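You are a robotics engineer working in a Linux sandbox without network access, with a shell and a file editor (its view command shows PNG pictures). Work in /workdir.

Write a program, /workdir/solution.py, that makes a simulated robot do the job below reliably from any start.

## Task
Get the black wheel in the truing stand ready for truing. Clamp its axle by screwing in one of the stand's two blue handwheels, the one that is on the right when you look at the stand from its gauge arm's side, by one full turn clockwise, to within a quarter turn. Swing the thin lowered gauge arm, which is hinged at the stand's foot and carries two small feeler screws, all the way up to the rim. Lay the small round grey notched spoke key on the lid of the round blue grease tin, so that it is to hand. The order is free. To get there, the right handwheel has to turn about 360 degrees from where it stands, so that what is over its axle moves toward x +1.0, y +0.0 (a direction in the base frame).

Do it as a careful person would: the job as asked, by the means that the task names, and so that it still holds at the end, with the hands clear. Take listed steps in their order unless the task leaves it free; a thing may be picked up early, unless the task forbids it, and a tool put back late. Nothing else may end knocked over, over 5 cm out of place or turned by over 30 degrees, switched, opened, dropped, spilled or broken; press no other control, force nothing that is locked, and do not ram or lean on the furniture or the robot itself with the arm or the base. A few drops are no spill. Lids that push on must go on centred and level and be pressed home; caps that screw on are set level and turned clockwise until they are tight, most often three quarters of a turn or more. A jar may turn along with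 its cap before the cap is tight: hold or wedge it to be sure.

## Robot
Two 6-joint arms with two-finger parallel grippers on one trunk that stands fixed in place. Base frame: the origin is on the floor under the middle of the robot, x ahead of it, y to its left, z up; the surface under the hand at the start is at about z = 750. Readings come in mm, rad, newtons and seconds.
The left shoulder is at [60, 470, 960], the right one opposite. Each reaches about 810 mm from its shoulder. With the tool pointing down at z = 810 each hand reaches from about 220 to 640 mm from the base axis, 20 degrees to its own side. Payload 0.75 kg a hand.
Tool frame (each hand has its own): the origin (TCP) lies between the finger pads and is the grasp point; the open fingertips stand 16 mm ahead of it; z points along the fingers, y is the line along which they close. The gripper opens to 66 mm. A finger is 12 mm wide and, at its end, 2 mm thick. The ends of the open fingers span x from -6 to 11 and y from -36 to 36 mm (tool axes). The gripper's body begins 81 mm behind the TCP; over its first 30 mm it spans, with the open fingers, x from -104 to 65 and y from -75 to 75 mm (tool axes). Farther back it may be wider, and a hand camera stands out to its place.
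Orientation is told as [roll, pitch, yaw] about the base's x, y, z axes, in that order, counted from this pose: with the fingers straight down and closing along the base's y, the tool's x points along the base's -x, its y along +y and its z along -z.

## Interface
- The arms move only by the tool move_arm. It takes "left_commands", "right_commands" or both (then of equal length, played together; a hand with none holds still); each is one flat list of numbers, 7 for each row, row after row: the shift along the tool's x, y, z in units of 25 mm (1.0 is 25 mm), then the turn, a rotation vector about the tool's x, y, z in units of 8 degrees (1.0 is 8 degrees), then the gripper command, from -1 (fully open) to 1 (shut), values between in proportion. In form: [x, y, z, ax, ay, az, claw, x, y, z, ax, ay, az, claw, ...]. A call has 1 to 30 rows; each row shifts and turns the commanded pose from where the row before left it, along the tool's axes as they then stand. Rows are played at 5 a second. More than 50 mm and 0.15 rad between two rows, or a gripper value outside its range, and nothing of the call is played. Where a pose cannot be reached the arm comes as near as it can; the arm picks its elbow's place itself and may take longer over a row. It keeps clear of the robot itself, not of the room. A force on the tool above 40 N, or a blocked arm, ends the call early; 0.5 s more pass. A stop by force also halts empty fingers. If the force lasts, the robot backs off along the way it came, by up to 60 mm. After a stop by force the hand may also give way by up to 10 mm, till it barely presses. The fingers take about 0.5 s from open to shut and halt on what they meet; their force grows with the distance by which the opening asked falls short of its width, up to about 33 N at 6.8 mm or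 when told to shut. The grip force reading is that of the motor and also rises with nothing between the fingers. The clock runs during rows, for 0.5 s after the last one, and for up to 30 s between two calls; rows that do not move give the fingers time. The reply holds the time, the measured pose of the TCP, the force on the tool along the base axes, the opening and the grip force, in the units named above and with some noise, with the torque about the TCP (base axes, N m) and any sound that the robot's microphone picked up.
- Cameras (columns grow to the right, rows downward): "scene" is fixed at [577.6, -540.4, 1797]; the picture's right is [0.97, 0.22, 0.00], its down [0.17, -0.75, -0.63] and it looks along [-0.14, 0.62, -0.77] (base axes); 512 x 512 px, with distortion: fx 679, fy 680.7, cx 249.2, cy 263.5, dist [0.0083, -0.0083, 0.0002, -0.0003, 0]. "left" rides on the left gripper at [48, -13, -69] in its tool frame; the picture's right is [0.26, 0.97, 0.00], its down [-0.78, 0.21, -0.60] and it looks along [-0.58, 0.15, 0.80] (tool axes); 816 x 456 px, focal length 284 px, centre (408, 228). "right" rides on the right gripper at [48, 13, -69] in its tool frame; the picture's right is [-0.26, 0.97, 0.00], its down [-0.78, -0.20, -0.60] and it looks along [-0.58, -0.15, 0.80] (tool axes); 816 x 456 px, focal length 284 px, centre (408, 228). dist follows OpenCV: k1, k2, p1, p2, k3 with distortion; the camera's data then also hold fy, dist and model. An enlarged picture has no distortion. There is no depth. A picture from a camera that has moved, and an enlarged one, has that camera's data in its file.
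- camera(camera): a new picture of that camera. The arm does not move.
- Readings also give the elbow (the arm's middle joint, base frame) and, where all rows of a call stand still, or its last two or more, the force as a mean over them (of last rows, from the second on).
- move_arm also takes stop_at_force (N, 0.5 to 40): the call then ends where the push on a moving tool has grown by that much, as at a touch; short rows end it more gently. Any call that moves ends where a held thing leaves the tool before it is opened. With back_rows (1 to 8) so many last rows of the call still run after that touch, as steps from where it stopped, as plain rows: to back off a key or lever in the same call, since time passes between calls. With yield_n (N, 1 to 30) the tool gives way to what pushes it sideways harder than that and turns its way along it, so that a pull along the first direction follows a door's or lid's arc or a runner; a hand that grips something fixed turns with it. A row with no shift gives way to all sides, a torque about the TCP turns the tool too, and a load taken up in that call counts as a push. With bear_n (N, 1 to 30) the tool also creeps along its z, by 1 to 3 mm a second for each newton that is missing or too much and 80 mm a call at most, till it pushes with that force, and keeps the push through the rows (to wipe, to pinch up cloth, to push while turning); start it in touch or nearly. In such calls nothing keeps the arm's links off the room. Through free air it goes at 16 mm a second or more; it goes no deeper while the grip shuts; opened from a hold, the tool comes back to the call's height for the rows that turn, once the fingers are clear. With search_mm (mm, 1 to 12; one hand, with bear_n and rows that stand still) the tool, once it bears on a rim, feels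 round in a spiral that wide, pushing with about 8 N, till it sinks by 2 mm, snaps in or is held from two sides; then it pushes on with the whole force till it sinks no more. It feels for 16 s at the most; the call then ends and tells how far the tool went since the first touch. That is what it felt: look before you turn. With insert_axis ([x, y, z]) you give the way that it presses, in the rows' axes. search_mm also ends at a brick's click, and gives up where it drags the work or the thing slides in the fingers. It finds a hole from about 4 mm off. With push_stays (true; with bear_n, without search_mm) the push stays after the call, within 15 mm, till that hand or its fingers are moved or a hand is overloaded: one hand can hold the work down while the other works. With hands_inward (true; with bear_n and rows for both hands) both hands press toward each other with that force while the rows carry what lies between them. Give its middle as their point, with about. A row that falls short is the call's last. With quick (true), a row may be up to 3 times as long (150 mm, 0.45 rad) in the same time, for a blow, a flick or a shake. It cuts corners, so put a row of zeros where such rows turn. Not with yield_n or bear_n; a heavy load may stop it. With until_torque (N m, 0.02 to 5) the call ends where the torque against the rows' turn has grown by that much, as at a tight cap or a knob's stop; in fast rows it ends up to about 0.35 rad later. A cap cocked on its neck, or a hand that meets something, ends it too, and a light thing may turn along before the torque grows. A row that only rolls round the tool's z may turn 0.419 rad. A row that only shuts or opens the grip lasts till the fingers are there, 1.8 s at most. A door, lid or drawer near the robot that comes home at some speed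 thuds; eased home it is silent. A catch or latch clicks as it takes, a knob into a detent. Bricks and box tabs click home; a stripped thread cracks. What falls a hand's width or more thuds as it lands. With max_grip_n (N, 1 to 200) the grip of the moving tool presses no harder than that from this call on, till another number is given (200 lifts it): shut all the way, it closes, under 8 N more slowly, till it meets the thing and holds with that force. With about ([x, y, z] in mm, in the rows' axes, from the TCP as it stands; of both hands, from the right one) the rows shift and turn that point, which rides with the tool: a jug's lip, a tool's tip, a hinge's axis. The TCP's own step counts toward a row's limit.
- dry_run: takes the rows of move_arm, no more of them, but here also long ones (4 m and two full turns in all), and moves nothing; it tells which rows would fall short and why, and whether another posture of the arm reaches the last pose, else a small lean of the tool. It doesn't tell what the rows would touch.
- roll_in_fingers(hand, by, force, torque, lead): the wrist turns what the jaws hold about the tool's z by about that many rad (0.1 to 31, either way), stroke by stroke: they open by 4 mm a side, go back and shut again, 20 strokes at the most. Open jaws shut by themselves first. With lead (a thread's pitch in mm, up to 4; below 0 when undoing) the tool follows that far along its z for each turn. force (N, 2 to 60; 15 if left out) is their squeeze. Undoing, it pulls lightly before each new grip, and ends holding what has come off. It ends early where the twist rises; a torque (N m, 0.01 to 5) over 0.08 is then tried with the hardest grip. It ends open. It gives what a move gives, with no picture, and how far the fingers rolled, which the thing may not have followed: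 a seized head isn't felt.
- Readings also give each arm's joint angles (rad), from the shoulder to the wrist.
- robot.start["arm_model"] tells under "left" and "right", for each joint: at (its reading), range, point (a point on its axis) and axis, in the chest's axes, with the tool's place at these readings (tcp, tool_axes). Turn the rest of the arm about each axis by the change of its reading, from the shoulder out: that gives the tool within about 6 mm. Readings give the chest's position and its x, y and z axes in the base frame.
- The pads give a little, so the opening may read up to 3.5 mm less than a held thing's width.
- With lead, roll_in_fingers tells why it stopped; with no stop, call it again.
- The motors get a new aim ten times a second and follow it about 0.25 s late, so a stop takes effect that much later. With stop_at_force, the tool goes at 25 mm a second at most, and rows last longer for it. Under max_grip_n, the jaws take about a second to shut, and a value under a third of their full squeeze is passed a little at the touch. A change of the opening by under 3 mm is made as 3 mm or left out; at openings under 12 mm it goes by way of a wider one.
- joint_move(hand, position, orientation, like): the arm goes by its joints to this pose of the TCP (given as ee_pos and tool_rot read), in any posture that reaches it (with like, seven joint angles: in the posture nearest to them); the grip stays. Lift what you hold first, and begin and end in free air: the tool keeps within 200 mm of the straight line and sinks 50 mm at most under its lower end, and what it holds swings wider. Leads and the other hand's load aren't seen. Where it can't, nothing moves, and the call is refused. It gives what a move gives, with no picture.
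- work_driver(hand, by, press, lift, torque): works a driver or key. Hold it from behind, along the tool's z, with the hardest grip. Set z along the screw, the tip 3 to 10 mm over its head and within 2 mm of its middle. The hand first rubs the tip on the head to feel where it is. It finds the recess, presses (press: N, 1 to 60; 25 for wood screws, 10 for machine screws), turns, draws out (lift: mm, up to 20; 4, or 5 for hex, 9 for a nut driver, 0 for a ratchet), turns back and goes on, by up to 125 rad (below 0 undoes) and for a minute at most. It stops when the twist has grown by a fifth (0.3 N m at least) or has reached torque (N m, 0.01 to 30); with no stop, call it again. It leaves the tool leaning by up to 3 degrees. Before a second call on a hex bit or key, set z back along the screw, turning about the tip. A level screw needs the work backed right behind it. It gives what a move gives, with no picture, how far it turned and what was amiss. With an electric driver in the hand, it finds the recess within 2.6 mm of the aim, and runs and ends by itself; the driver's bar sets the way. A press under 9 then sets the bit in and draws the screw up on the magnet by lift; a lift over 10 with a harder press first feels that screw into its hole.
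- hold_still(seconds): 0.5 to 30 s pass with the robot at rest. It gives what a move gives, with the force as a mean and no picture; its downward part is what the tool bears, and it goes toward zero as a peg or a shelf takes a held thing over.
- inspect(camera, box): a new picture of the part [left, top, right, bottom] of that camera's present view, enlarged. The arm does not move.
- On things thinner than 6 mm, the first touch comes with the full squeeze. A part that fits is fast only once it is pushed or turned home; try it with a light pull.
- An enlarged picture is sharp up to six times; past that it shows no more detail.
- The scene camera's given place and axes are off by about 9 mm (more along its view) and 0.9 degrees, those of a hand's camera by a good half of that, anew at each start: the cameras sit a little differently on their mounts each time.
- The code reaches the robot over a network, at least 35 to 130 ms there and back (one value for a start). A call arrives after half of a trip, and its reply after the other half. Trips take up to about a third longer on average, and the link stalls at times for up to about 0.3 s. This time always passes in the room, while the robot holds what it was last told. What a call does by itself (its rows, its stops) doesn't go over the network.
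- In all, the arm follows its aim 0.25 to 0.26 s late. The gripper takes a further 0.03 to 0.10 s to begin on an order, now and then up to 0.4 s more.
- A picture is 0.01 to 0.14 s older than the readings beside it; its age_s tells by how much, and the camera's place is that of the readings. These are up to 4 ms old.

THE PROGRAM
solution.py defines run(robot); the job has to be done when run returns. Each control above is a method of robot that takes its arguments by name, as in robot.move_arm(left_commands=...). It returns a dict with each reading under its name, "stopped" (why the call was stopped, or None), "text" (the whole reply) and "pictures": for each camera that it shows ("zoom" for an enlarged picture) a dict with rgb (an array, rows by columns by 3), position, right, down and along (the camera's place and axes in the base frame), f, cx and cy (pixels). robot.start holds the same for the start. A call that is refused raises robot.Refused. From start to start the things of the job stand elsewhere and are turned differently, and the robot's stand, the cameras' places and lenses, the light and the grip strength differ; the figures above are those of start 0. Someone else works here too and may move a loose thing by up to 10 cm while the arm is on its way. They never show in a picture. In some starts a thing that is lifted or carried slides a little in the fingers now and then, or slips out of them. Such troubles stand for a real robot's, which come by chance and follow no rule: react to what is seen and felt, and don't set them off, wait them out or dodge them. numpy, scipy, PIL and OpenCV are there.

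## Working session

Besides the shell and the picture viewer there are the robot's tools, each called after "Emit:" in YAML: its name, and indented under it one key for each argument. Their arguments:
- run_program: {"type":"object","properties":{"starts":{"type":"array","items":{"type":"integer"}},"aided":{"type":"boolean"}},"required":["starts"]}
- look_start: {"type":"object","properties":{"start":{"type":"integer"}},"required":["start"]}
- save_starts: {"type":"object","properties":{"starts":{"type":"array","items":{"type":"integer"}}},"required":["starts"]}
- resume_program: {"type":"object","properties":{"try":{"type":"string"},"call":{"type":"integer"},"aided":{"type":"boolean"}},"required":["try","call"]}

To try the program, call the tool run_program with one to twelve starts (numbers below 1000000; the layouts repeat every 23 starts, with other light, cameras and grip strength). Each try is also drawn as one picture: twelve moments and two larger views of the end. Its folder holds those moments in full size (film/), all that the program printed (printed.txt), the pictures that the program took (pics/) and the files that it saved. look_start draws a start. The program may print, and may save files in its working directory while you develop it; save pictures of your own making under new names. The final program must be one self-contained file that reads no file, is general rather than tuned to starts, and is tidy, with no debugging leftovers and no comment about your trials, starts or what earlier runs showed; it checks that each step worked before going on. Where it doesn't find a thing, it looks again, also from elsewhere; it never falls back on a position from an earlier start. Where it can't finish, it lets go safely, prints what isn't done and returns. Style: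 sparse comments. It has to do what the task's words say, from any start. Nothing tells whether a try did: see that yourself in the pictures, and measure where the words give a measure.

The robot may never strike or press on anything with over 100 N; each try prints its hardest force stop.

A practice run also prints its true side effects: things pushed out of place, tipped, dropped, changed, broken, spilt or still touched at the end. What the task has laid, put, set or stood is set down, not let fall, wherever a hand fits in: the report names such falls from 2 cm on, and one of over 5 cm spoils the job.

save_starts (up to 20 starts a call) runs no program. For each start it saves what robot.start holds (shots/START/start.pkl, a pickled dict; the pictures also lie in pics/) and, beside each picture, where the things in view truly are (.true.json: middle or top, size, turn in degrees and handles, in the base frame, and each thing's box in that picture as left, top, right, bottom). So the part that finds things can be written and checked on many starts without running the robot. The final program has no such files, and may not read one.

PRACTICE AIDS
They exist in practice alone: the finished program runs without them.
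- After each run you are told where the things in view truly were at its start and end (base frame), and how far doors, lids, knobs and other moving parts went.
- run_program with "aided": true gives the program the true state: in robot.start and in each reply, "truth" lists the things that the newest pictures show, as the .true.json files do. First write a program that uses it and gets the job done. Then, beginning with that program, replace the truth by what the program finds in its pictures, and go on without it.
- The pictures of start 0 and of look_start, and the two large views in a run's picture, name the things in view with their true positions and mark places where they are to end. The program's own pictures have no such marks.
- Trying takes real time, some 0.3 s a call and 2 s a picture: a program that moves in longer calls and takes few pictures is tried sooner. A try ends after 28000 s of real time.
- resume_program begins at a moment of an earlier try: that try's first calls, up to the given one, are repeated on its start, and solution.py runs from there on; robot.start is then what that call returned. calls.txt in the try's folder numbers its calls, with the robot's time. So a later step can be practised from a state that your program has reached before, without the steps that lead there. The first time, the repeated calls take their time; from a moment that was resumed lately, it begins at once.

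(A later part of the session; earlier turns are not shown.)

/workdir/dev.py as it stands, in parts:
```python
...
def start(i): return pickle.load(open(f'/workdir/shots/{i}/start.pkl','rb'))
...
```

Emit:
run_program:
  starts: [212,213,214,215,216,217,218,219,220,221,222]

```text
start 212: the program ran to its end; ended at 348 s after 145 calls; force stops 0; side effects: none; picture: runs/040_start212/film.png
truly, at the start (base frame, mm): right handwheel middle [370.0, -558.0, 1092.0], turned to -360.0 degrees (shut 2160.0, open -3240.0); gauge arm middle [380.0, -343.0, 856.0], turned to 30.2 degrees (shut 0.0, open 32.0); round spoke key middle [374.0, -242.0, 753.0], turned 166.0 degrees; blue grease tin middle [511.0, -11.0, 786.0], turned -87.0 degrees; spoke nipple middle [344.0, -341.0, 1186.0], turned to -270.0 degrees (shut 720.0, open -900.0); spoke nipple middle [362.0, -357.0, 1222.0], turned to -60.0 degrees (shut 720.0, open -900.0); spoke nipple middle [336.0, -326.0, 1146.0], turned to -20.0 degrees (shut 720.0, open -900.0); spoke nipple middle [381.0, -382.0, 1252.0], turned to -360.0 degrees (shut 720.0, open -900.0); spoke nipple middle [331.0, -323.0, 1103.0], turned to -75.0 degrees (shut 720.0, open -900.0); spoke nipple middle [346.0, -333.0, 1018.0], turned to -40.0 degrees (shut 720.0, open -900.0); right axle cup middle [412.0, -516.0, 1095.0], slid to -2.0 (shut 12.0, open -18.0); black bicycle wheel middle [469.0, -459.0, 1098.0], turned 44.0 degrees; wheel hub middle [469.0, -459.0, 1098.0], turned to 0.4 degrees (shut 0.0, open 4.0); hub flanges middle [469.0, -459.0, 1098.0], turned to -0.3 degrees (shut 0.0, open 4.0); black bicycle wheel axle middle [469.0, -459.0, 1098.0], turned to 0.8 degrees (shut 0.0, open 360.0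); left axle cup middle [525.0, -403.0, 1102.0], slid to 0.0 (shut 3.0, open -30.0)
truly, at the end (base frame, mm): right handwheel middle [373.0, -558.0, 1092.0], turned to -1.0 degrees (shut 2160.0, open -3240.0); gauge arm middle [398.0, -366.0, 919.0], turned to -1.2 degrees (shut 0.0, open 32.0); round spoke key middle [508.0, -14.0, 825.0], turned -74.0 degrees; blue grease tin middle [511.0, -11.0, 786.0], turned -87.0 degrees; spoke nipple middle [344.0, -342.0, 1186.0], turned to -270.0 degrees (shut 720.0, open -900.0); spoke nipple middle [362.0, -358.0, 1222.0], turned to -60.0 degrees (shut 720.0, open -900.0); spoke nipple middle [337.0, -328.0, 1146.0], turned to -20.0 degrees (shut 720.0, open -900.0); spoke nipple middle [381.0, -383.0, 1252.0], turned to -360.0 degrees (shut 720.0, open -900.0); spoke nipple middle [332.0, -325.0, 1103.0], turned to -75.0 degrees (shut 720.0, open -900.0); right feeler screw middle [306.0, -359.0, 1025.0], turned to -0.0 degrees (shut 2160.0, open -1440.0); spoke nipple middle [346.0, -334.0, 1018.0], turned to -40.0 degrees (shut 720.0, open -900.0); left feeler screw middle [372.0, -293.0, 1030.0], turned to 0.0 degrees (shut 2160.0, open -1440.0); right axle cup middle [415.0, -516.0, 1095.0], slid to -0.0 (shut 12.0, open -18.0); black bicycle wheel middle [470.0, -460.0, 1098.0], turned 43.0 degrees; wheel hub middle [470.0, -460.0, 1098.0], turned to 0.4 degrees (shut 0.0, open 4.0); hub flanges middle [470.0, -460.0, 1098.0], turned to -0.3 degrees (shut 0.0, open 4.0)
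truly, parts that move: right handwheel turns from 2160 (shut) to -3240 (open) degrees: -360 at the start, -360.2 to -1 on the way, -1 at the end; gauge arm turns from 0 (shut) to 32 (open) degrees: 30.2 at the start, -1.2 to 31.5 on the way, -1.2 at the end; spoke nipple turns from 720 (shut) to -900 (open) degrees: -270 at the start, -270 to -270 on the way, -270 at the end; spoke nipple turns from 720 (shut) to -900 (open) degrees: -60 at the start, -60 to -60 on the way, -60 at the end; spoke nipple turns from 720 (shut) to -900 (open) degrees: -20 at the start, -20 to -20 on the way, -20 at the end; spoke nipple turns from 720 (shut) to -900 (open) degrees: -360 at the start, -360 to -360 on the way, -360 at the end; spoke nipple turns from 720 (shut) to -900 (open) degrees: -75 at the start, -75 to -75 on the way, -75 at the end; spoke nipple turns from 720 (shut) to -900 (open) degrees: -40 at the start, -40 to -40 on the way, -40 at the end
Done: the axle is clamped, the gauge arm is up and the spoke key lies on the tin.

start 213: the program ran to its end; ended at 291 s after 144 calls; force stops 0; side effects: none; picture: runs/040_start213/film.png
truly, at the start (base frame, mm): right handwheel middle [656.0, -183.0, 1092.0], turned to -360.0 degrees (shut 2160.0, open -3240.0); gauge arm middle [512.0, -24.0, 856.0], turned to 30.2 degrees (shut 0.0, open 32.0); round spoke key middle [346.0, 89.0, 753.0], turned 126.0 degrees; blue grease tin middle [329.0, 261.0, 786.0], turned 48.0 degrees
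truly, at the end (base frame, mm): right handwheel middle [664.0, -179.0, 1092.0], turned to -11.0 degrees (shut 2160.0, open -3240.0); gauge arm middle [543.0, -28.0, 920.0], turned to -1.3 degrees (shut 0.0, open 32.0); round spoke key middle [336.0, 271.0, 825.0], turned 141.0 degrees; blue grease tin middle [329.0, 261.0, 786.0], turned 48.0 degrees; right feeler screw middle [475.0, -89.0, 1026.0], turned to -0.0 degrees (shut 2160.0, open -1440.0)
truly, parts that move: right handwheel turns from 2160 (shut) to -3240 (open) degrees: -360 at the start, -360.4 to -11 on the way, -11 at the end; gauge arm turns from 0 (shut) to 32 (open) degrees: 30.2 at the start, -1.3 to 31.6 on the way, -1.3 at the end; right axle cup slides from 12 (shut) to -18 (open) mm: -2 at the start, -2 to -0.1 on the way, -0.1 at the end; hub flanges turns from 0 (shut) to 4 (open) degrees: -0.2 at the start, -0.2 to -0.2 on the way, -0.2 at the end; wheel hub turns from 0 (shut) to 4 (open) degrees: -0.2 at the start, -0.2 to -0.2 on the way, -0.2 at the end; spare bronze wheel axle turns from 0 (shut) to 360 (open) degrees: 0.1 at the start, 0.1 to 0.1 on the way, 0.1 at the end; wheel hub turns from 0 (shut) to 4 (open) degrees: 0.4 at the start, 0.4 to 0.4 on the way, 0.4 at the end; hub flanges turns from 0 (shut) to 4 (open) degrees: -0.3 at the start, -0.3 to -0.3 on the way, -0.3 at the end
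Done: the axle is clamped, the gauge arm is up and the spoke key lies on the tin.

start 214: the program ran to its end; ended at 321 s after 164 calls; force stops 0; side effects: none; picture: runs/040_start214/film.png
truly, at the start (base frame, mm): right handwheel middle [656.0, -83.0, 1092.0], turned to -360.0 degrees (shut 2160.0, open -3240.0); gauge arm middle [512.0, 76.0, 856.0], turned to 30.2 degrees (shut 0.0, open 32.0); round spoke key middle [302.0, 87.0, 753.0], turned 87.0 degrees; blue grease tin middle [406.0, 292.0, 786.0], turned 127.0 degrees; left feeler screw middle [395.0, 113.0, 914.0], turned to 0.0 degrees (shut 2160.0, open -1440.0); left handwheel middle [656.0, 210.0, 1106.0], turned to 0.0 degrees (shut 540.0, open -5400.0)
truly, at the end (base frame, mm): right handwheel middle [671.0, -78.0, 1092.0], turned to -8.7 degrees (shut 2160.0, open -3240.0); gauge arm middle [547.0, 71.0, 920.0], turned to -1.4 degrees (shut 0.0, open 32.0); round spoke key middle [409.0, 291.0, 825.0], turned 117.0 degrees; blue grease tin middle [406.0, 292.0, 786.0], turned 127.0 degrees; left feeler screw middle [476.0, 102.0, 1031.0], turned to 0.0 degrees (shut 2160.0, open -1440.0); left handwheel middle [657.0, 213.0, 1106.0], turned to -0.0 degrees (shut 540.0, open -5400.0)
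truly, parts that move: right handwheel turns from 2160 (shut) to -3240 (open) degrees: -360 at the start, -360 to -8.5 on the way, -8.7 at the end; gauge arm turns from 0 (shut) to 32 (open) degrees: 30.2 at the start, -1.4 to 32 on the way, -1.4 at the end; left feeler screw turns from 2160 (shut) to -1440 (open) degrees: 0 at the start, 0 to 0 on the way, 0 at the end; left handwheel turns from 540 (shut) to -5400 (open) degrees: 0 at the start, 0 to 0 on the way, -0 at the end; right axle cup slides from 12 (shut) to -18 (open) mm: -2 at the start, -2 to -0 on the way, -0 at the end; spare bronze wheel axle turns from 0 (shut) to 360 (open) degrees: 0.1 at the start, 0.1 to 0.1 on the way, 0.1 at the end; wheel hub turns from 0 (shut) to 4 (open) degrees: -0.2 at the start, -0.2 to -0.2 on the way, -0.2 at the end; hub flanges turns from 0 (shut) to 4 (open) degrees: -0.2 at the start, -0.3 to -0.2 on the way, -0.3 at the end
Done: the axle is clamped, the gauge arm is up and the spoke key lies on the tin.

start 215: the program ran to its end; ended at 321 s after 159 calls; force stops 0; side effects: none; picture: runs/040_start215/film.png
truly, at the start (base frame, mm): right handwheel middle [656.0, -233.0, 1092.0], turned to -360.0 degrees (shut 2160.0, open -3240.0); gauge arm middle [512.0, -74.0, 856.0], turned to 30.2 degrees (shut 0.0, open 32.0); round spoke key middle [272.0, -74.0, 753.0], turned 155.0 degrees; blue grease tin middle [337.0, 150.0, 786.0], turned -140.0 degrees; thick timber block middle [340.0, 700.0, 795.0], turned -87.0 degrees; right feeler screw middle [395.0, -131.0, 910.0], turned to -0.0 degrees (shut 2160.0, open -1440.0); 20 inch knobbly tyre middle [554.0, 705.0, 876.0], turned -60.0 degrees
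truly, at the end (base frame, mm): right handwheel middle [660.0, -231.0, 1092.0], turned to -0.2 degrees (shut 2160.0, open -3240.0); gauge arm middle [541.0, -79.0, 920.0], turned to -1.7 degrees (shut 0.0, open 32.0); round spoke key middle [335.0, 146.0, 825.0], turned 80.0 degrees; blue grease tin middle [337.0, 150.0, 786.0], turned -140.0 degrees; right feeler screw middle [473.0, -139.0, 1027.0], turned to -0.0 degrees (shut 2160.0, open -1440.0); thick timber block middle [340.0, 700.0, 795.0], turned -87.0 degrees; 20 inch knobbly tyre middle [554.0, 705.0, 876.0], turned -60.0 degrees
truly, parts that move: right handwheel turns from 2160 (shut) to -3240 (open) degrees: -360 at the start, -360 to -0.2 on the way, -0.2 at the end; gauge arm turns from 0 (shut) to 32 (open) degrees: 30.2 at the start, -1.7 to 31.8 on the way, -1.7 at the end; right feeler screw turns from 2160 (shut) to -1440 (open) degrees: -0 at the start, -0 to -0 on the way, -0 at the end; right axle cup slides from 12 (shut) to -18 (open) mm: -2 at the start, -2 to -0 on the way, -0 at the end; wheel hub turns from 0 (shut) to 4 (open) degrees: -0.2 at the start, -0.2 to -0.2 on the way, -0.2 at the end; hub flanges turns from 0 (shut) to 4 (open) degrees: -0.2 at the start, -0.3 to -0.2 on the way, -0.2 at the end; spare bronze wheel axle turns from 0 (shut) to 360 (open) degrees: 0.1 at the start, 0 to 0.1 on the way, 0 at the end; wheel hub turns from 0 (shut) to 4 (open) degrees: 0.4 at the start, 0.4 to 0.4 on the way, 0.4 at the end
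Done: the axle is clamped, the gauge arm is up and the spoke key lies on the tin.

start 216: the program ran to its end; ended at 319 s after 163 calls; force stops 0; side effects: none; picture: runs/040_start216/film.png
truly, at the start (base frame, mm): right handwheel middle [606.0, -183.0, 1092.0], turned to -360.0 degrees (shut 2160.0, open -3240.0); gauge arm middle [462.0, -24.0, 856.0], turned to 30.2 degrees (shut 0.0, open 32.0); round spoke key middle [386.0, 96.0, 753.0], turned -4.0 degrees; blue grease tin middle [289.0, 275.0, 786.0], turned 151.0 degrees
truly, at the end (base frame, mm): right handwheel middle [609.0, -181.0, 1092.0], turned to 0.6 degrees (shut 2160.0, open -3240.0); gauge arm middle [489.0, -28.0, 919.0], turned to -0.9 degrees (shut 0.0, open 32.0); round spoke key middle [289.0, 282.0, 825.0], turned 24.0 degrees; blue grease tin middle [289.0, 275.0, 786.0], turned 151.0 degrees; right feeler screw middle [420.0, -89.0, 1024.0], turned to -0.0 degrees (shut 2160.0, open -1440.0); spoke nipple middle [435.0, -50.0, 1186.0], turned to -270.0 degrees (shut 720.0, open -900.0); spoke nipple middle [420.0, -45.0, 1146.0], turned to -20.0 degrees (shut 720.0, open -900.0); spoke nipple middle [414.0, -46.0, 1103.0], turned to -75.0 degrees (shut 720.0, open -900.0)
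truly, parts that move: right handwheel turns from 2160 (shut) to -3240 (open) degrees: -360 at the start, -360 to 0.6 on the way, 0.6 at the end; gauge arm turns from 0 (shut) to 32 (open) degrees: 30.2 at the start, -0.9 to 31.7 on the way, -0.9 at the end; right axle cup slides from 12 (shut) to -18 (open) mm: -2 at the start, -2 to 0 on the way, 0 at the end; wheel hub turns from 0 (shut) to 4 (open) degrees: -0.2 at the start, -0.2 to -0.2 on the way, -0.2 at the end; hub flanges turns from 0 (shut) to 4 (open) degrees: -0.2 at the start, -0.2 to -0.2 on the way, -0.2 at the end; spare bronze wheel axle turns from 0 (shut) to 360 (open) degrees: 0.1 at the start, 0.1 to 0.1 on the way, 0.1 at the end; hub flanges turns from 0 (shut) to 4 (open) degrees: -0.3 at the start, -0.3 to -0.3 on the way, -0.3 at the end; black bicycle wheel axle turns from 0 (shut) to 360 (open) degrees: 0.8 at the start, 0.4 to 0.8 on the way, 0.7 at the end
Done: the axle is clamped, the gauge arm is up and the spoke key lies on the tin.

start 217: the program ran to its end; ended at 422 s after 189 calls; force stops 0; side effects: none; picture: runs/040_start217/film.png
truly, at the start (base frame, mm): right handwheel middle [706.0, -183.0, 1092.0], turned to -360.0 degrees (shut 2160.0, open -3240.0); gauge arm middle [562.0, -24.0, 856.0], turned to 30.2 degrees (shut 0.0, open 32.0); round spoke key middle [414.0, 40.0, 753.0], turned -25.0 degrees; blue grease tin middle [458.0, 164.0, 786.0], turned -119.0 degrees
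truly, at the end (base frame, mm): right handwheel middle [709.0, -181.0, 1092.0], turned to -3.9 degrees (shut 2160.0, open -3240.0); gauge arm middle [590.0, -28.0, 919.0], turned to -1.0 degrees (shut 0.0, open 32.0); round spoke key middle [456.0, 160.0, 825.0], turned 8.0 degrees; blue grease tin middle [458.0, 164.0, 786.0], turned -119.0 degrees
truly, parts that move: right handwheel turns from 2160 (shut) to -3240 (open) degrees: -360 at the start, -360 to -3.9 on the way, -3.9 at the end; gauge arm turns from 0 (shut) to 32 (open) degrees: 30.2 at the start, -1 to 32 on the way, -1 at the end; right axle cup slides from 12 (shut) to -18 (open) mm: -2 at the start, -2 to -0 on the way, -0 at the end; spare bronze wheel axle turns from 0 (shut) to 360 (open) degrees: 0.1 at the start, 0.1 to 0.1 on the way, 0.1 at the end; hub flanges turns from 0 (shut) to 4 (open) degrees: -0.2 at the start, -0.3 to -0.2 on the way, -0.2 at the end; wheel hub turns from 0 (shut) to 4 (open) degrees: -0.2 at the start, -0.2 to -0.2 on the way, -0.2 at the end; wheel hub turns from 0 (shut) to 4 (open) degrees: 0.4 at the start, 0.4 to 0.4 on the way, 0.4 at the end; black bicycle wheel axle turns from 0 (shut) to 360 (open) degrees: 0.8 at the start, 0.3 to 0.8 on the way, 0.5 at the end
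Done: the axle is clamped, the gauge arm is up and the spoke key lies on the tin.

start 218: the program ran to its end; ended at 333 s after 172 calls; force stops 0; side effects: none; picture: runs/040_start218/film.png
truly, at the start (base frame, mm): right handwheel middle [656.0, -133.0, 1092.0], turned to -360.0 degrees (shut 2160.0, open -3240.0); gauge arm middle [512.0, 26.0, 856.0], turned to 30.2 degrees (shut 0.0, open 32.0); round spoke key middle [236.0, 177.0, 753.0], turned -163.0 degrees; blue grease tin middle [394.0, 287.0, 786.0], turned 26.0 degrees
truly, at the end (base frame, mm): right handwheel middle [663.0, -129.0, 1092.0], turned to -11.4 degrees (shut 2160.0, open -3240.0); gauge arm middle [542.0, 22.0, 919.0], turned to -1.0 degrees (shut 0.0, open 32.0); round spoke key middle [394.0, 285.0, 825.0], turned 137.0 degrees; blue grease tin middle [394.0, 287.0, 786.0], turned 26.0 degrees
truly, parts that move: right handwheel turns from 2160 (shut) to -3240 (open) degrees: -360 at the start, -360 to -11.4 on the way, -11.4 at the end; gauge arm turns from 0 (shut) to 32 (open) degrees: 30.2 at the start, -1 to 31.9 on the way, -1 at the end; wheel hub turns from 0 (shut) to 4 (open) degrees: -0.2 at the start, -0.2 to -0.2 on the way, -0.2 at the end; hub flanges turns from 0 (shut) to 4 (open) degrees: -0.2 at the start, -0.2 to -0.2 on the way, -0.2 at the end; spare bronze wheel axle turns from 0 (shut) to 360 (open) degrees: 0.1 at the start, 0.1 to 0.1 on the way, 0.1 at the end; hub flanges turns from 0 (shut) to 4 (open) degrees: -0.3 at the start, -0.3 to -0.3 on the way, -0.3 at the end; wheel hub turns from 0 (shut) to 4 (open) degrees: 0.4 at the start, 0.4 to 0.4 on the way, 0.4 at the end; black bicycle wheel axle turns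 from 0 (shut) to 360 (open) degrees: 0.8 at the start, 0.6 to 0.9 on the way, 0.7 at the end
Done: the axle is clamped, the gauge arm is up and the spoke key lies on the tin.

start 219: the program ran to its end; ended at 331 s after 164 calls; force stops 0; side effects: none; picture: runs/040_start219/film.png
truly, at the start (base frame, mm): right handwheel middle [656.0, -133.0, 1092.0], turned to -360.0 degrees (shut 2160.0, open -3240.0); gauge arm middle [512.0, 26.0, 856.0], turned to 30.2 degrees (shut 0.0, open 32.0); round spoke key middle [241.0, 185.0, 753.0], turned 47.0 degrees; blue grease tin middle [386.0, 368.0, 786.0], turned 138.0 degrees
truly, at the end (base frame, mm): right handwheel middle [667.0, -130.0, 1092.0], turned to -3.4 degrees (shut 2160.0, open -3240.0); gauge arm middle [544.0, 20.0, 919.0], turned to -1.0 degrees (shut 0.0, open 32.0); round spoke key middle [386.0, 371.0, 825.0], turned 1.0 degrees; blue grease tin middle [386.0, 368.0, 786.0], turned 138.0 degrees
truly, parts that move: right handwheel turns from 2160 (shut) to -3240 (open) degrees: -360 at the start, -360 to -3.4 on the way, -3.4 at the end; gauge arm turns from 0 (shut) to 32 (open) degrees: 30.2 at the start, -1 to 32 on the way, -1 at the end; spare bronze wheel axle turns from 0 (shut) to 360 (open) degrees: 0.1 at the start, 0 to 0.1 on the way, 0 at the end; hub flanges turns from 0 (shut) to 4 (open) degrees: -0.2 at the start, -0.2 to -0.2 on the way, -0.2 at the end; wheel hub turns from 0 (shut) to 4 (open) degrees: -0.2 at the start, -0.2 to -0.2 on the way, -0.2 at the end; hub flanges turns from 0 (shut) to 4 (open) degrees: -0.3 at the start, -0.3 to -0.3 on the way, -0.3 at the end; wheel hub turns from 0 (shut) to 4 (open) degrees: 0.4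 at the start, 0.4 to 0.4 on the way, 0.4 at the end; black bicycle wheel axle turns from 0 (shut) to 360 (open) degrees: 0.8 at the start, 0.3 to 1.4 on the way, 1.4 at the end
Done: the axle is clamped, the gauge arm is up and the spoke key lies on the tin.

start 220: the program ran to its end; ended at 321 s after 157 calls; force stops 0; side effects: none; picture: runs/040_start220/film.png
truly, at the start (base frame, mm): right handwheel middle [656.0, -133.0, 1092.0], turned to -360.0 degrees (shut 2160.0, open -3240.0); gauge arm middle [512.0, 26.0, 856.0], turned to 30.2 degrees (shut 0.0, open 32.0); round spoke key middle [275.0, 24.0, 753.0], turned 173.0 degrees; blue grease tin middle [395.0, 278.0, 786.0], turned -7.0 degrees
truly, at the end (base frame, mm): right handwheel middle [656.0, -131.0, 1092.0], turned to -3.2 degrees (shut 2160.0, open -3240.0); gauge arm middle [540.0, 23.0, 920.0], turned to -1.8 degrees (shut 0.0, open 32.0); round spoke key middle [397.0, 277.0, 825.0], turned -155.0 degrees; blue grease tin middle [395.0, 278.0, 786.0], turned -7.0 degrees
truly, parts that move: right handwheel turns from 2160 (shut) to -3240 (open) degrees: -360 at the start, -360.2 to -3.2 on the way, -3.2 at the end; gauge arm turns from 0 (shut) to 32 (open) degrees: 30.2 at the start, -1.8 to 31.8 on the way, -1.8 at the end; right axle cup slides from 12 (shut) to -18 (open) mm: -2 at the start, -2 to -0 on the way, -0 at the end; spare bronze wheel axle turns from 0 (shut) to 360 (open) degrees: 0.1 at the start, 0.1 to 0.1 on the way, 0.1 at the end; wheel hub turns from 0 (shut) to 4 (open) degrees: -0.2 at the start, -0.2 to -0.2 on the way, -0.2 at the end; hub flanges turns from 0 (shut) to 4 (open) degrees: -0.2 at the start, -0.2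 to -0.2 on the way, -0.2 at the end; black bicycle wheel axle turns from 0 (shut) to 360 (open) degrees: 0.8 at the start, 0.5 to 1 on the way, 1 at the end; hub flanges turns from 0 (shut) to 4 (open) degrees: -0.3 at the start, -0.3 to -0.3 on the way, -0.3 at the end
Done: the axle is clamped, the gauge arm is up and the spoke key lies on the tin.

start 221: the program ran to its end; ended at 329 s after 155 calls; force stops 0; side effects: none; picture: runs/040_start221/film.png
truly, at the start (base frame, mm): right handwheel middle [656.0, -83.0, 1092.0], turned to -360.0 degrees (shut 2160.0, open -3240.0); gauge arm middle [512.0, 76.0, 856.0], turned to 30.2 degrees (shut 0.0, open 32.0); round spoke key middle [312.0, 47.0, 753.0], turned 169.0 degrees; blue grease tin middle [376.0, 376.0, 786.0], turned -125.0 degrees; left handwheel middle [656.0, 210.0, 1106.0], turned to 0.0 degrees (shut 540.0, open -5400.0); left feeler screw middle [395.0, 113.0, 914.0], turned to 0.0 degrees (shut 2160.0, open -1440.0)
truly, at the end (base frame, mm): right handwheel middle [654.0, -82.0, 1092.0], turned to 2.2 degrees (shut 2160.0, open -3240.0); gauge arm middle [538.0, 73.0, 920.0], turned to -1.4 degrees (shut 0.0, open 32.0); round spoke key middle [365.0, 366.0, 825.0], turned -168.0 degrees; blue grease tin middle [376.0, 376.0, 786.0], turned -125.0 degrees; left feeler screw middle [469.0, 108.0, 1031.0], turned to 0.0 degrees (shut 2160.0, open -1440.0); left handwheel middle [656.0, 209.0, 1106.0], turned to -0.0 degrees (shut 540.0, open -5400.0)
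truly, parts that move: right handwheel turns from 2160 (shut) to -3240 (open) degrees: -360 at the start, -360 to 2.2 on the way, 2.2 at the end; gauge arm turns from 0 (shut) to 32 (open) degrees: 30.2 at the start, -1.4 to 31.7 on the way, -1.4 at the end; left handwheel turns from 540 (shut) to -5400 (open) degrees: 0 at the start, 0 to 0 on the way, -0 at the end; left feeler screw turns from 2160 (shut) to -1440 (open) degrees: 0 at the start, 0 to 0 on the way, 0 at the end; right axle cup slides from 12 (shut) to -18 (open) mm: -2 at the start, -2 to 0 on the way, 0 at the end; black bicycle wheel axle turns from 0 (shut) to 360 (open) degrees: 0.8 at the start, 0.5 to 0.9 on the way, 0.5 at the end; wheel hub turns from 0 (shut) to 4 (open) degrees: 0.4 at the start, -0.2 to 0.4 on the way, 0.4 at the end; hub flanges turns from 0 (shut) to 4 (open) degrees: -0.3 at the start, -0.3 to -0.3 on the way, -0.3 at the end
Done: the axle is clamped, the gauge arm is up and the spoke key lies on the tin.

start 222: the program ran to its end; ended at 334 s after 160 calls; force stops 0; side effects: none; picture: runs/040_start222/film.png
truly, at the start (base frame, mm): right handwheel middle [406.0, -593.0, 1092.0], turned to -360.0 degrees (shut 2160.0, open -3240.0); gauge arm middle [416.0, -379.0, 856.0], turned to 30.2 degrees (shut 0.0, open 32.0); round spoke key middle [372.0, -310.0, 753.0], turned 157.0 degrees; blue grease tin middle [554.0, -107.0, 786.0], turned -121.0 degrees; spoke nipple middle [379.0, -376.0, 1186.0], turned to -270.0 degrees (shut 720.0, open -900.0); spoke nipple middle [372.0, -362.0, 1146.0], turned to -20.0 degrees (shut 720.0, open -900.0); spoke nipple middle [397.0, -392.0, 1222.0], turned to -60.0 degrees (shut 720.0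, open -900.0); spoke nipple middle [366.0, -359.0, 1103.0], turned to -75.0 degrees (shut 720.0, open -900.0); black bicycle wheel middle [504.0, -494.0, 1098.0], turned 44.0 degrees; wheel hub middle [504.0, -494.0, 1098.0], turned to 0.4 degrees (shut 0.0, open 4.0); hub flanges middle [504.0, -494.0, 1098.0], turned to -0.3 degrees (shut 0.0, open 4.0); black bicycle wheel axle middle [504.0, -494.0, 1098.0], turned to 0.8 degrees (shut 0.0, open 360.0); right axle cup middle [448.0, -551.0, 1095.0], slid to -2.0 (shut 12.0, open -18.0); right feeler screw middle [293.0, -337.0, 910.0], turned to -0.0 degrees (shut 2160.0, open -1440.0); left feeler screw middle [359.0, -270.0, 914.0], turned to 0.0 degrees (shut 2160.0, open -1440.0); left handwheel middle [612.0, -386.0, 1106.0], turned to 0.0 degrees (shut 540.0, open -5400.0)
truly, at the end (base frame, mm): right handwheel middle [410.0, -593.0, 1092.0], turned to -1.8 degrees (shut 2160.0, open -3240.0); gauge arm middle [434.0, -401.0, 919.0], turned to -1.1 degrees (shut 0.0, open 32.0); round spoke key middle [556.0, -109.0, 825.0], turned -112.0 degrees; blue grease tin middle [554.0, -107.0, 786.0], turned -121.0 degrees; spoke nipple middle [381.0, -378.0, 1188.0], turned to -270.0 degrees (shut 720.0, open -900.0); spoke nipple middle [373.0, -364.0, 1148.0], turned to -20.0 degrees (shut 720.0, open -900.0); spoke nipple middle [399.0, -394.0, 1224.0], turned to -60.0 degrees (shut 720.0, open -900.0); spoke nipple middle [367.0, -360.0, 1105.0], turned to -75.0 degrees (shut 720.0, open -900.0); right feeler screw middle [342.0, -395.0, 1025.0], turned to -0.0 degrees (shut 2160.0, open -1440.0); left feeler screw middle [408.0, -327.0, 1030.0], turned to 0.0 degrees (shut 2160.0, open -1440.0); black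 bicycle wheel middle [506.0, -495.0, 1098.0], turned 59.0 degrees; wheel hub middle [506.0, -495.0, 1098.0], turned to 0.4 degrees (shut 0.0, open 4.0); hub flanges middle [506.0, -495.0, 1098.0], turned to -0.3 degrees (shut 0.0, open 4.0); black bicycle wheel axle middle [506.0, -495.0, 1098.0], turned to 1.2 degrees (shut 0.0, open 360.0); right axle cup middle [452.0, -551.0, 1095.0], slid to -0.0 (shut 12.0, open -18.0); left handwheel middle [613.0, -385.0, 1106.0], turned to -0.0 degrees (shut 540.0, open -5400.0)
truly, parts that move: right handwheel turns from 2160 (shut) to -3240 (open) degrees: -360 at the start, -360.4 to -1.8 on the way, -1.8 at the end; gauge arm turns from 0 (shut) to 32 (open) degrees: 30.2 at the start, -1.1 to 31.5 on the way, -1.1 at the end; spoke nipple turns from 720 (shut) to -900 (open) degrees: -270 at the start, -270 to -270 on the way, -270 at the end; spoke nipple turns from 720 (shut) to -900 (open) degrees: -20 at the start, -20 to -20 on the way, -20 at the end; spoke nipple turns from 720 (shut) to -900 (open) degrees: -60 at the start, -60 to -60 on the way, -60 at the end; spoke nipple turns from 720 (shut) to -900 (open) degrees: -75 at the start, -75 to -75 on the way, -75 at the end; wheel hub turns from 0 (shut) to 4 (open) degrees: 0.4 at the start, 0.4 to 0.4 on the way, 0.4 at the end; hub flanges turns from 0 (shut) to 4 (open) degrees: -0.3 at the start, -0.3 to -0.3 on the way, -0.3 at the end
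Done: the axle is clamped, the gauge arm is up and the spoke key lies on the tin.
```

```bash
cd /workdir; md5sum solution.py final_v1.py runs/040_start222/solution.py runs/034_start200/solution.py; for d in runs/034_* runs/040_*; do echo "$d scene=$(ls $d/pics/*_scene.png | wc -l) left=$(ls $d/pics/*_left.png | wc -l) right=$(ls $d/pics/*_right.png | wc -l) $(tail -1 $d/calls.txt)"; done; python3 lint.py | head -3
```

```text
8e4b9f21e6b76890062c0ff2a805a660  solution.py
8e4b9f21e6b76890062c0ff2a805a660  final_v1.py
8e4b9f21e6b76890062c0ff2a805a660  runs/040_start222/solution.py
8e4b9f21e6b76890062c0ff2a805a660  runs/034_start200/solution.py
runs/034_start200 scene=4 left=7 right=21 161 308.3 s move_arm
runs/034_start201 scene=4 left=7 right=25 194 396.7 s move_arm
runs/034_start202 scene=4 left=1 right=27 162 360.5 s move_arm
runs/034_start203 scene=4 left=7 right=20 151 313.1 s move_arm
runs/034_start204 scene=4 left=11 right=17 155 312.8 s move_arm
runs/034_start205 scene=4 left=12 right=17 158 297.3 s move_arm
runs/034_start206 scene=6 left=18 right=16 189 372.0 s move_arm
runs/034_start207 scene=4 left=11 right=17 162 317.0 s move_arm
runs/034_start208 scene=4 left=11 right=17 160 332.7 s move_arm
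runs/034_start209 scene=4 left=14 right=16 161 313.1 s move_arm
runs/034_start210 scene=4 left=11 right=17 158 323.0 s move_arm
runs/034_start211 scene=4 left=7 right=21 159 325.3 s move_arm
runs/040_start212 scene=4 left=2 right=24 145 347.9 s move_arm
runs/040_start213 scene=4 left=13 right=14 144 291.2 s move_arm
runs/040_start214 scene=4 left=7 right=21 164 320.5 s move_arm
runs/040_start215 scene=4 left=11 right=17 159 321.0 s move_arm
runs/040_start216 scene=5 left=15 right=16 163 319.3 s move_arm
runs/040_start217 scene=5 left=9 right=26 189 421.9 s move_arm
runs/040_start218 scene=4 left=7 right=23 172 332.5 s move_arm
runs/040_start219 scene=4 left=14 right=16 164 331.0 s move_arm
runs/040_start220 scene=4 left=7 right=21 157 321.0 s move_arm
runs/040_start221 scene=4 left=8 right=20 155 328.9 s move_arm
runs/040_start222 scene=4 left=1 right=27 160 334.4 s move_arm
undefined set()
long lines []
dev words []
```

View /workdir/runs/040_start217/film.png

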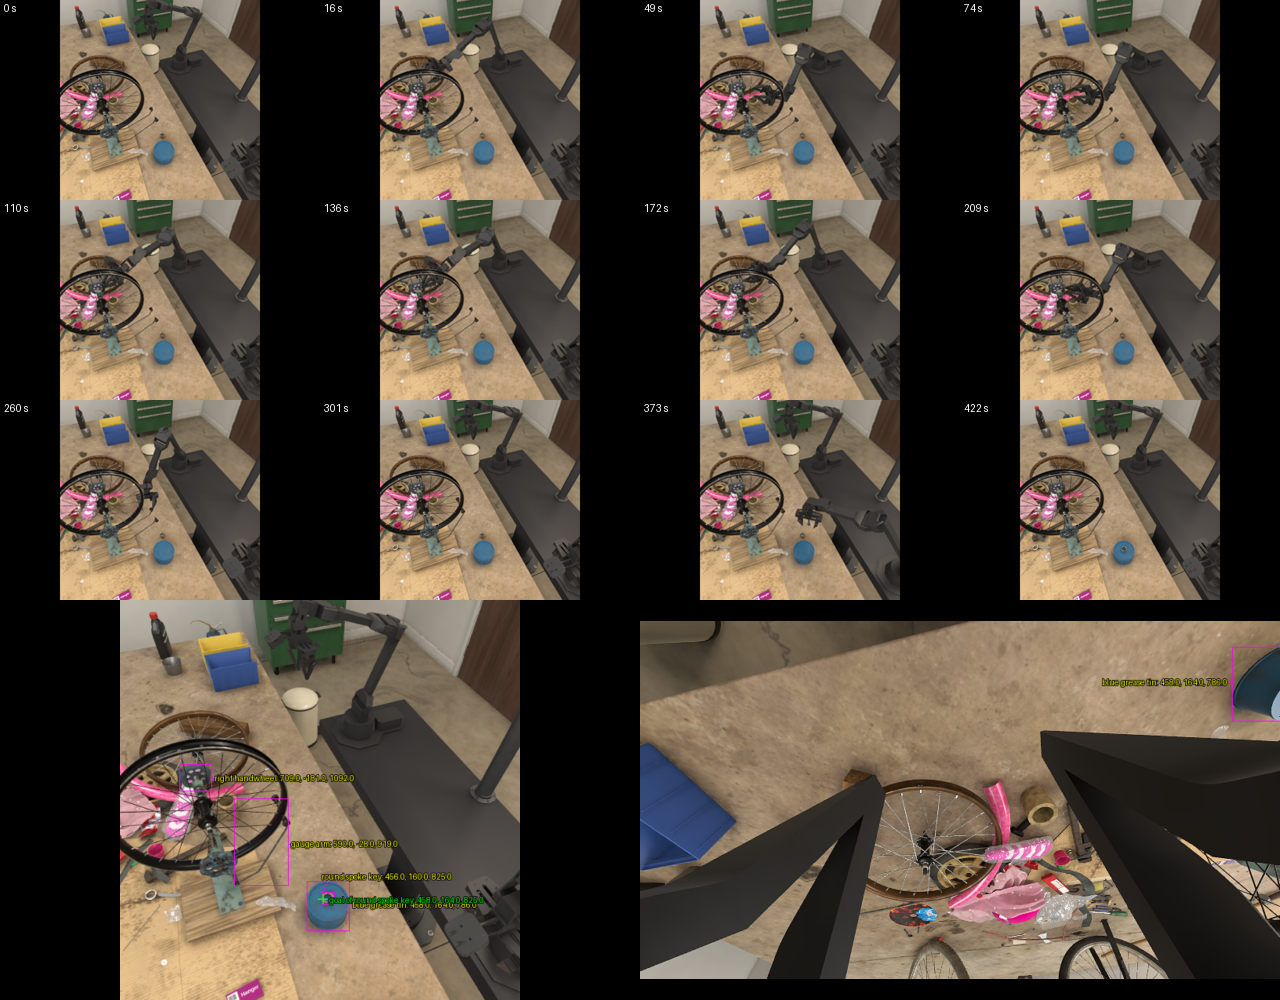

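```bash
cd /workdir; for s in 034_start206 040_start216 040_start217; do echo "== $s"; ls runs/$s/pics/*.png | xargs -n1 basename | sed 's/.png//' | tail -24 | tr '\n' ' '; echo; tail -62 runs/$s/calls.txt | awk '{printf "%s:%s:%s ", $1,$2,substr($4,1,1)} END{print ""}'; done; cat mont.py
```

```text
== 034_start206
099_right 102_right 115_right 116_scene 123_left 129_left 131_left 142_left 154_left 160_scene 162_left 164_left 166_left 170_scene 172_left 174_left 176_left 187_scene 189_left 192_left 194_left 203_left 212_left 217_left 
128:261.8:m 129:262.7:j 130:264.1:j 131:268.4:m 132:268.5:c 133:273.3:m 134:273.4:c 135:279.5:m 136:279.6:c 137:281.2:m 138:281.3:c 139:283.1:m 140:288.2:m 141:288.3:c 142:293.5:m 143:293.6:c 144:299.6:m 145:299.7:c 146:301.3:m 147:301.5:c 148:302.6:m 149:303.7:m 150:304.6:m 151:305.9:m 152:307.3:m 153:309.2:m 154:312.1:m 155:313.0:j 156:317.4:m 157:317.6:c 158:322.6:m 159:322.7:c 160:327.5:m 161:328.4:m 162:328.5:c 163:330.1:m 164:330.2:c 165:331.4:m 166:332.5:m 167:333.4:m 168:335.1:m 169:336.6:m 170:338.2:m 171:341.1:m 172:341.3:c 173:342.9:m 174:344.1:m 175:345.0:m 176:345.8:m 177:346.7:m 178:347.8:m 179:348.9:m 180:350.3:m 181:350.5:c 182:356.4:m 183:357.9:j 184:360.1:m 185:360.3:c 186:365.4:m 187:366.4:j 188:367.8:j 189:372.0:m 
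== 040_start216
064_right 067_right 078_right 081_right 092_right 094_right 105_right 106_scene 113_left 117_left 120_left 130_left 141_left 147_scene 149_left 151_left 154_left 157_scene 159_left 162_left 164_left 173_left 183_left 188_left 
102:219.6:m 103:220.7:m 104:222.1:m 105:223.8:m 106:223.8:c 107:226.8:m 108:228.1:m 109:229.3:m 110:230.4:m 111:232.2:m 112:232.9:m 113:234.1:m 114:235.4:m 115:237.2:m 116:237.2:c 117:240.7:m 118:241.6:j 119:242.9:j 120:247.0:m 121:247.1:c 122:251.4:m 123:251.4:c 124:259.8:m 125:259.8:c 126:261.4:m 127:261.4:c 128:263.1:m 129:269.7:m 130:269.7:c 131:273.5:m 132:273.6:c 133:279.6:m 134:280.4:m 135:280.4:c 136:281.9:m 137:281.9:c 138:283.2:m 139:284.3:m 140:285.1:m 141:286.7:m 142:287.9:m 143:289.4:m 144:291.2:m 145:291.3:c 146:292.7:m 147:293.9:m 148:294.6:m 149:295.4:m 150:296.1:m 151:297.3:m 152:298.2:m 153:299.6:m 154:299.6:c 155:305.2:m 156:306.1:j 157:307.3:j 158:309.3:m 159:309.3:c 160:313.0:m 161:313.9:j 162:315.1:j 163:319.3:m 
== 040_start217
083_right 095_right 097_right 108_right 110_right 122_right 123_scene 129_left 135_right 138_right 148_right 160_right 164_scene 166_left 171_right 174_scene 176_left 181_right 185_left 189_left 193_left 202_left 213_left 218_right 
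128:286.7:m 129:288.0:m 130:289.4:m 131:292.6:m 132:292.7:c 133:295.9:m 134:297.4:j 135:301.0:m 136:301.2:c 137:305.6:m 138:305.7:c 139:310.3:m 140:317.6:m 141:320.1:m 142:320.2:c 143:328.2:m 144:330.6:m 145:330.8:c 146:335.1:m 147:335.3:c 148:339.9:m 149:347.5:m 150:349.9:m 151:350.0:c 152:358.1:m 153:360.7:m 154:364.1:m 155:364.3:c 156:372.9:m 157:374.4:m 158:374.5:c 159:376.3:m 160:377.1:m 161:378.0:m 162:378.1:c 163:379.6:m 164:380.4:m 165:381.4:m 166:382.3:m 167:383.5:m 168:384.9:m 169:386.6:m 170:389.5:m 171:389.6:c 172:391.2:m 173:392.4:m 174:393.3:m 175:394.1:m 176:394.9:m 177:395.8:m 178:396.8:m 179:397.8:m 180:399.4:m 181:399.5:c 182:406.5:m 183:410.4:m 184:411.8:j 185:413.4:m 186:413.6:c 187:416.8:m 188:418.2:j 189:421.9:m 
import sys
from PIL import Image, ImageDraw
def mont(files, out, cols=3, scale=1.0, label=True):
    ims=[Image.open(f).convert('RGB') for f in files]
    if scale!=1: ims=[i.resize((int(i.width*scale),int(i.height*scale)),Image.LANCZOS) for i in ims]
    w=max(i.width for i in ims);h=max(i.height for i in ims)
    rows=(len(ims)+cols-1)//cols
    W=Image.new('RGB',(w*cols,h*rows))
    for k,i in enumerate(ims):
        if label: ImageDraw.Draw(i).text((3,3),'/'.join(files[k].split('/')[-3:]),fill=(255,255,0))
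        W.paste(i,((k%cols)*w,(k//cols)*h))
    W.save(out)
if __name__=='__main__':
    mont(sys.argv[4:],sys.argv[1],int(sys.argv[2]),float(sys.argv[3]))
```

```bash
cd /workdir; a=runs/034_start206/pics; b=runs/040_start216/pics; c=runs/040_start217/pics; python3 mont.py o.png 3 0.62 $a/162_left.png $a/164_left.png $a/166_left.png $a/172_left.png $a/174_left.png $a/176_left.png $a/189_left.png $a/192_left.png $a/194_left.png $b/149_left.png $b/151_left.png $b/154_left.png $b/159_left.png $b/162_left.png $b/164_left.png $c/166_left.png $c/176_left.png $c/185_left.png
```

```text
(no output)
```

View /workdir/o.png

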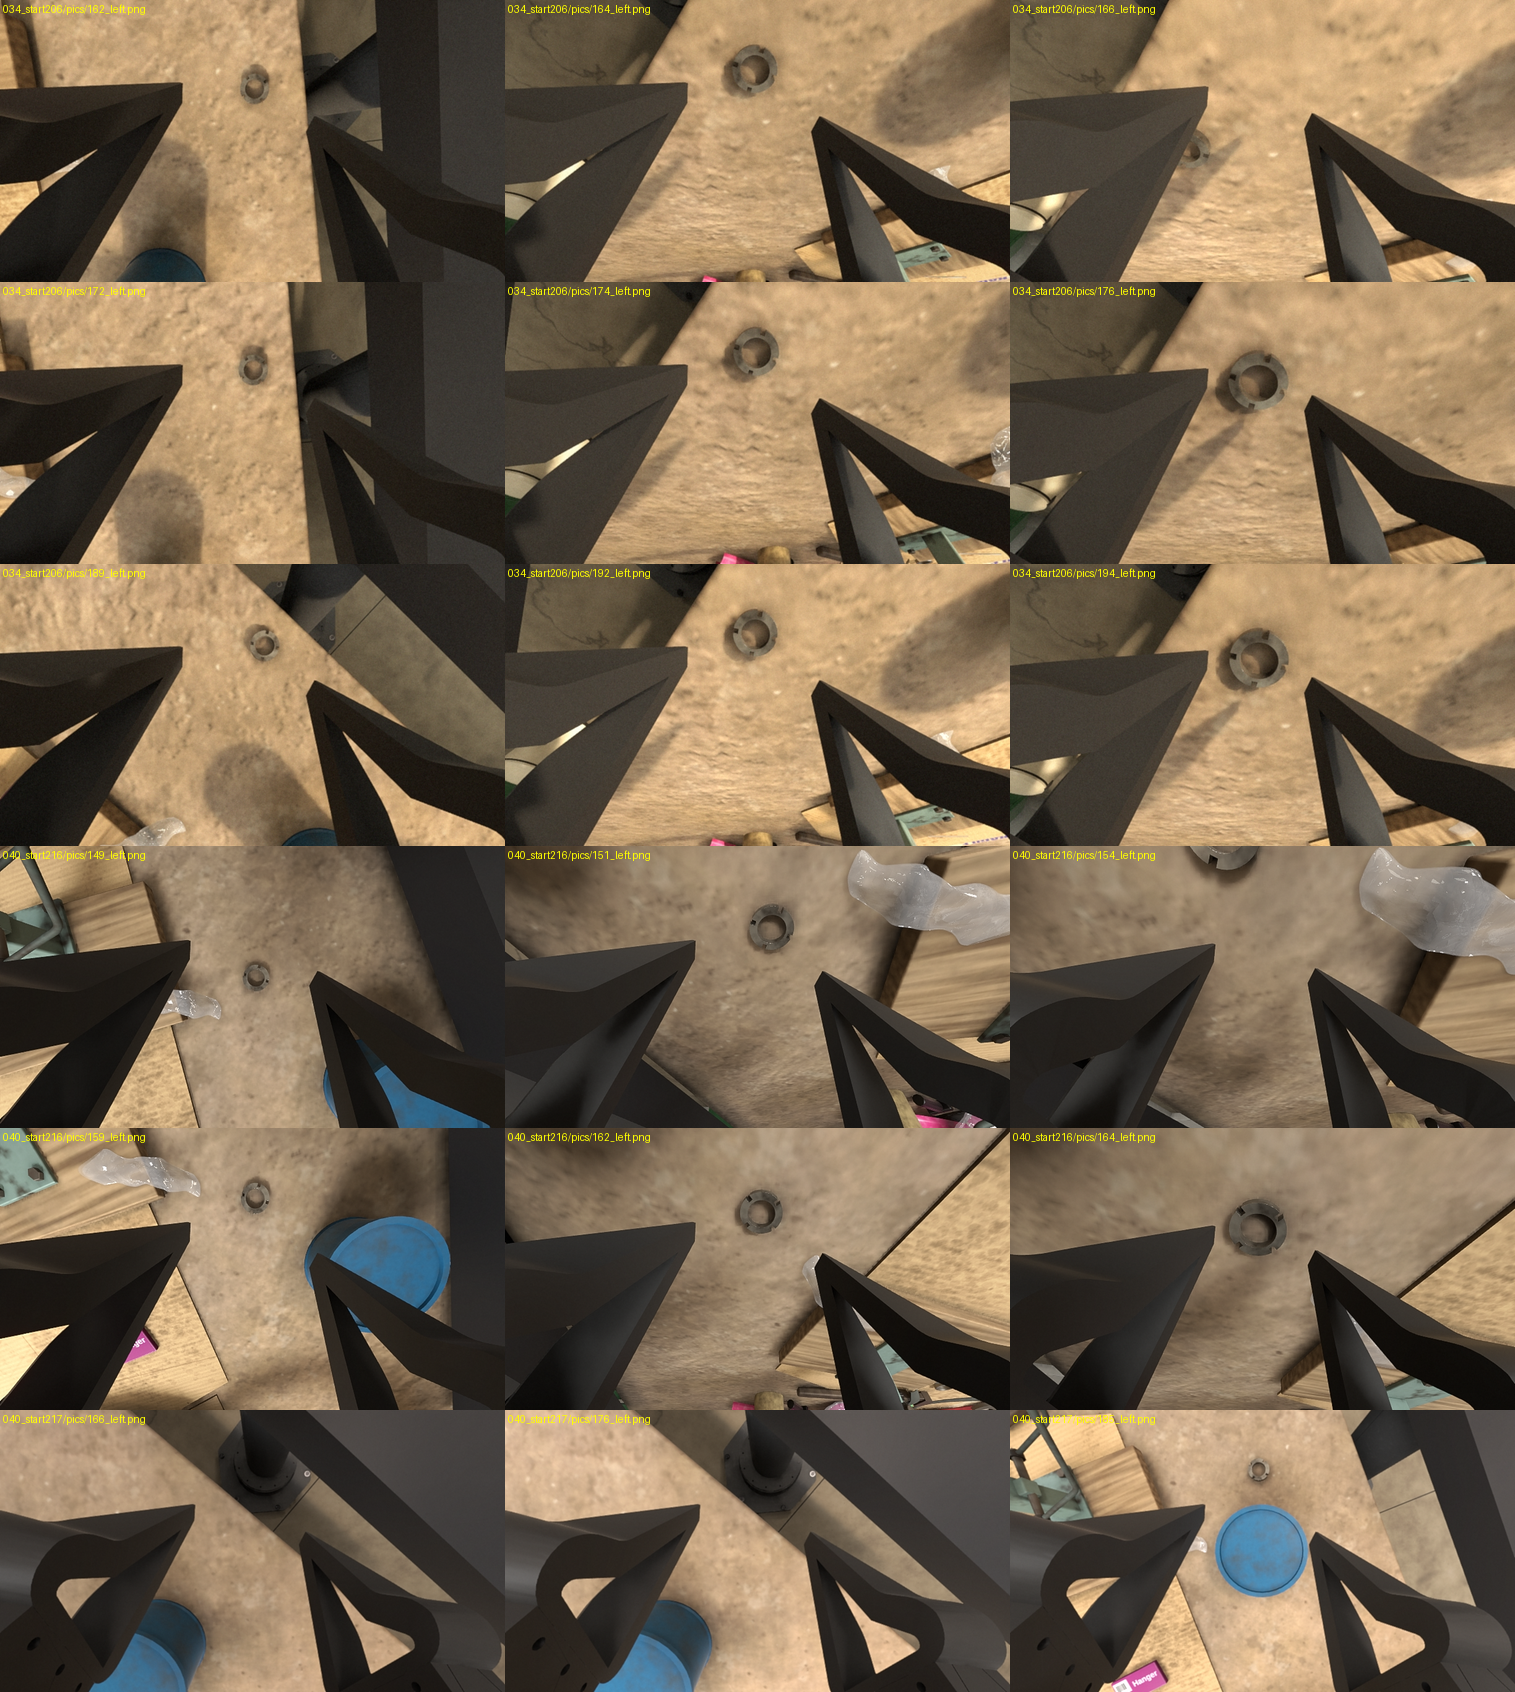

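```bash
cd /workdir; cat > solution.py <<'E'
def run(robot):
    print(robot.start["stopped"], robot.start["left_ee_pos"], robot.start["left_width"], [l for l in robot.start["text"].split("\n") if "heard" in l])
E
```

```text
(no output)
```

Emit:
resume_program:
  try: "034_start206"
  call: 153

```text
start 206: the program ran to its end; ended at 309 s after 0 calls; force stops 0; side effects: spoke key is still touched; picture: runs/041_start206/film.png
truly, at the start (base frame, mm): right handwheel middle [706.0, -183.0, 1092.0], turned to -360.0 degrees (shut 2160.0, open -3240.0); gauge arm middle [562.0, -24.0, 856.0], turned to 30.2 degrees (shut 0.0, open 32.0); round spoke key middle [313.0, 50.0, 753.0], turned 146.0 degrees; blue grease tin middle [469.0, 304.0, 786.0], turned 77.0 degrees
truly, at the end (base frame, mm): right handwheel middle [705.0, -182.0, 1092.0], turned to 0.1 degrees (shut 2160.0, open -3240.0); gauge arm middle [588.0, -28.0, 919.0], turned to -1.1 degrees (shut 0.0, open 32.0); round spoke key middle [302.0, -19.0, 867.0], turned 148.0 degrees; blue grease tin middle [469.0, 304.0, 786.0], turned 77.0 degrees; left feeler screw middle [518.0, 7.0, 1030.0], turned to 0.0 degrees (shut 2160.0, open -1440.0); right feeler screw middle [518.0, -87.0, 1025.0], turned to -0.0 degrees (shut 2160.0, open -1440.0); narrow clear bag middle [594.0, 96.0, 772.0]; truing stand middle [720.0, -18.0, 937.0], turned -90.0 degrees
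truly, parts that move: right handwheel turns from 2160 (shut) to -3240 (open) degrees: -360 at the start, -360.1 to 0.1 on the way, 0.1 at the end; gauge arm turns from 0 (shut) to 32 (open) degrees: 30.2 at the start, -1.1 to 31.8 on the way, -1.1 at the end; right axle cup slides from 12 (shut) to -18 (open) mm: -2 at the start, -2 to -0 on the way, 0 at the end; spare bronze wheel axle turns from 0 (shut) to 360 (open) degrees: 0.1 at the start, 0 to 0.1 on the way, 0 at the end; wheel hub turns from 0 (shut) to 4 (open) degrees: -0.2 at the start, -0.2 to -0.2 on the way, -0.2 at the end; hub flanges turns from 0 (shut) to 4 (open) degrees: -0.2 at the start, -0.3 to -0 on the way, -0.3 at the end; black bicycle wheel axle turns from 0 (shut) to 360 (open) degrees: 0.8 at the start, 0.7 to 1 on the way, 1 at the end; wheel hub turns from 0 (shut) to 4 (open) degrees: 0.4 at the start, 0.4 to 0.4 on the way, 0.4 at the end
None [303.4, -19.5, 881.0] 33.8 []
```

```bash
cd /workdir; cp final_v1.py solution.py; md5sum solution.py runs/040_start222/solution.py; tail -8 solution.py
```

```text
8e4b9f21e6b76890062c0ff2a805a660  solution.py
8e4b9f21e6b76890062c0ff2a805a660  runs/040_start222/solution.py


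def run(robot):
    undone = Job(robot).do()
    for part, trouble in undone.items():
        print(f"Not done: {part} ({trouble}).")
    if not undone:
        print("Done: the axle is clamped, the gauge arm is up and the spoke key lies on the tin.")
```

```bash
cd /workdir; cat > solution.py <<'E'
def run(robot):
    print(robot.start["stopped"], robot.start["left_ee_pos"], robot.start["left_width"], [l for l in robot.start["text"].split("\n") if "heard" in l])
E
```

```text
(no output)
```

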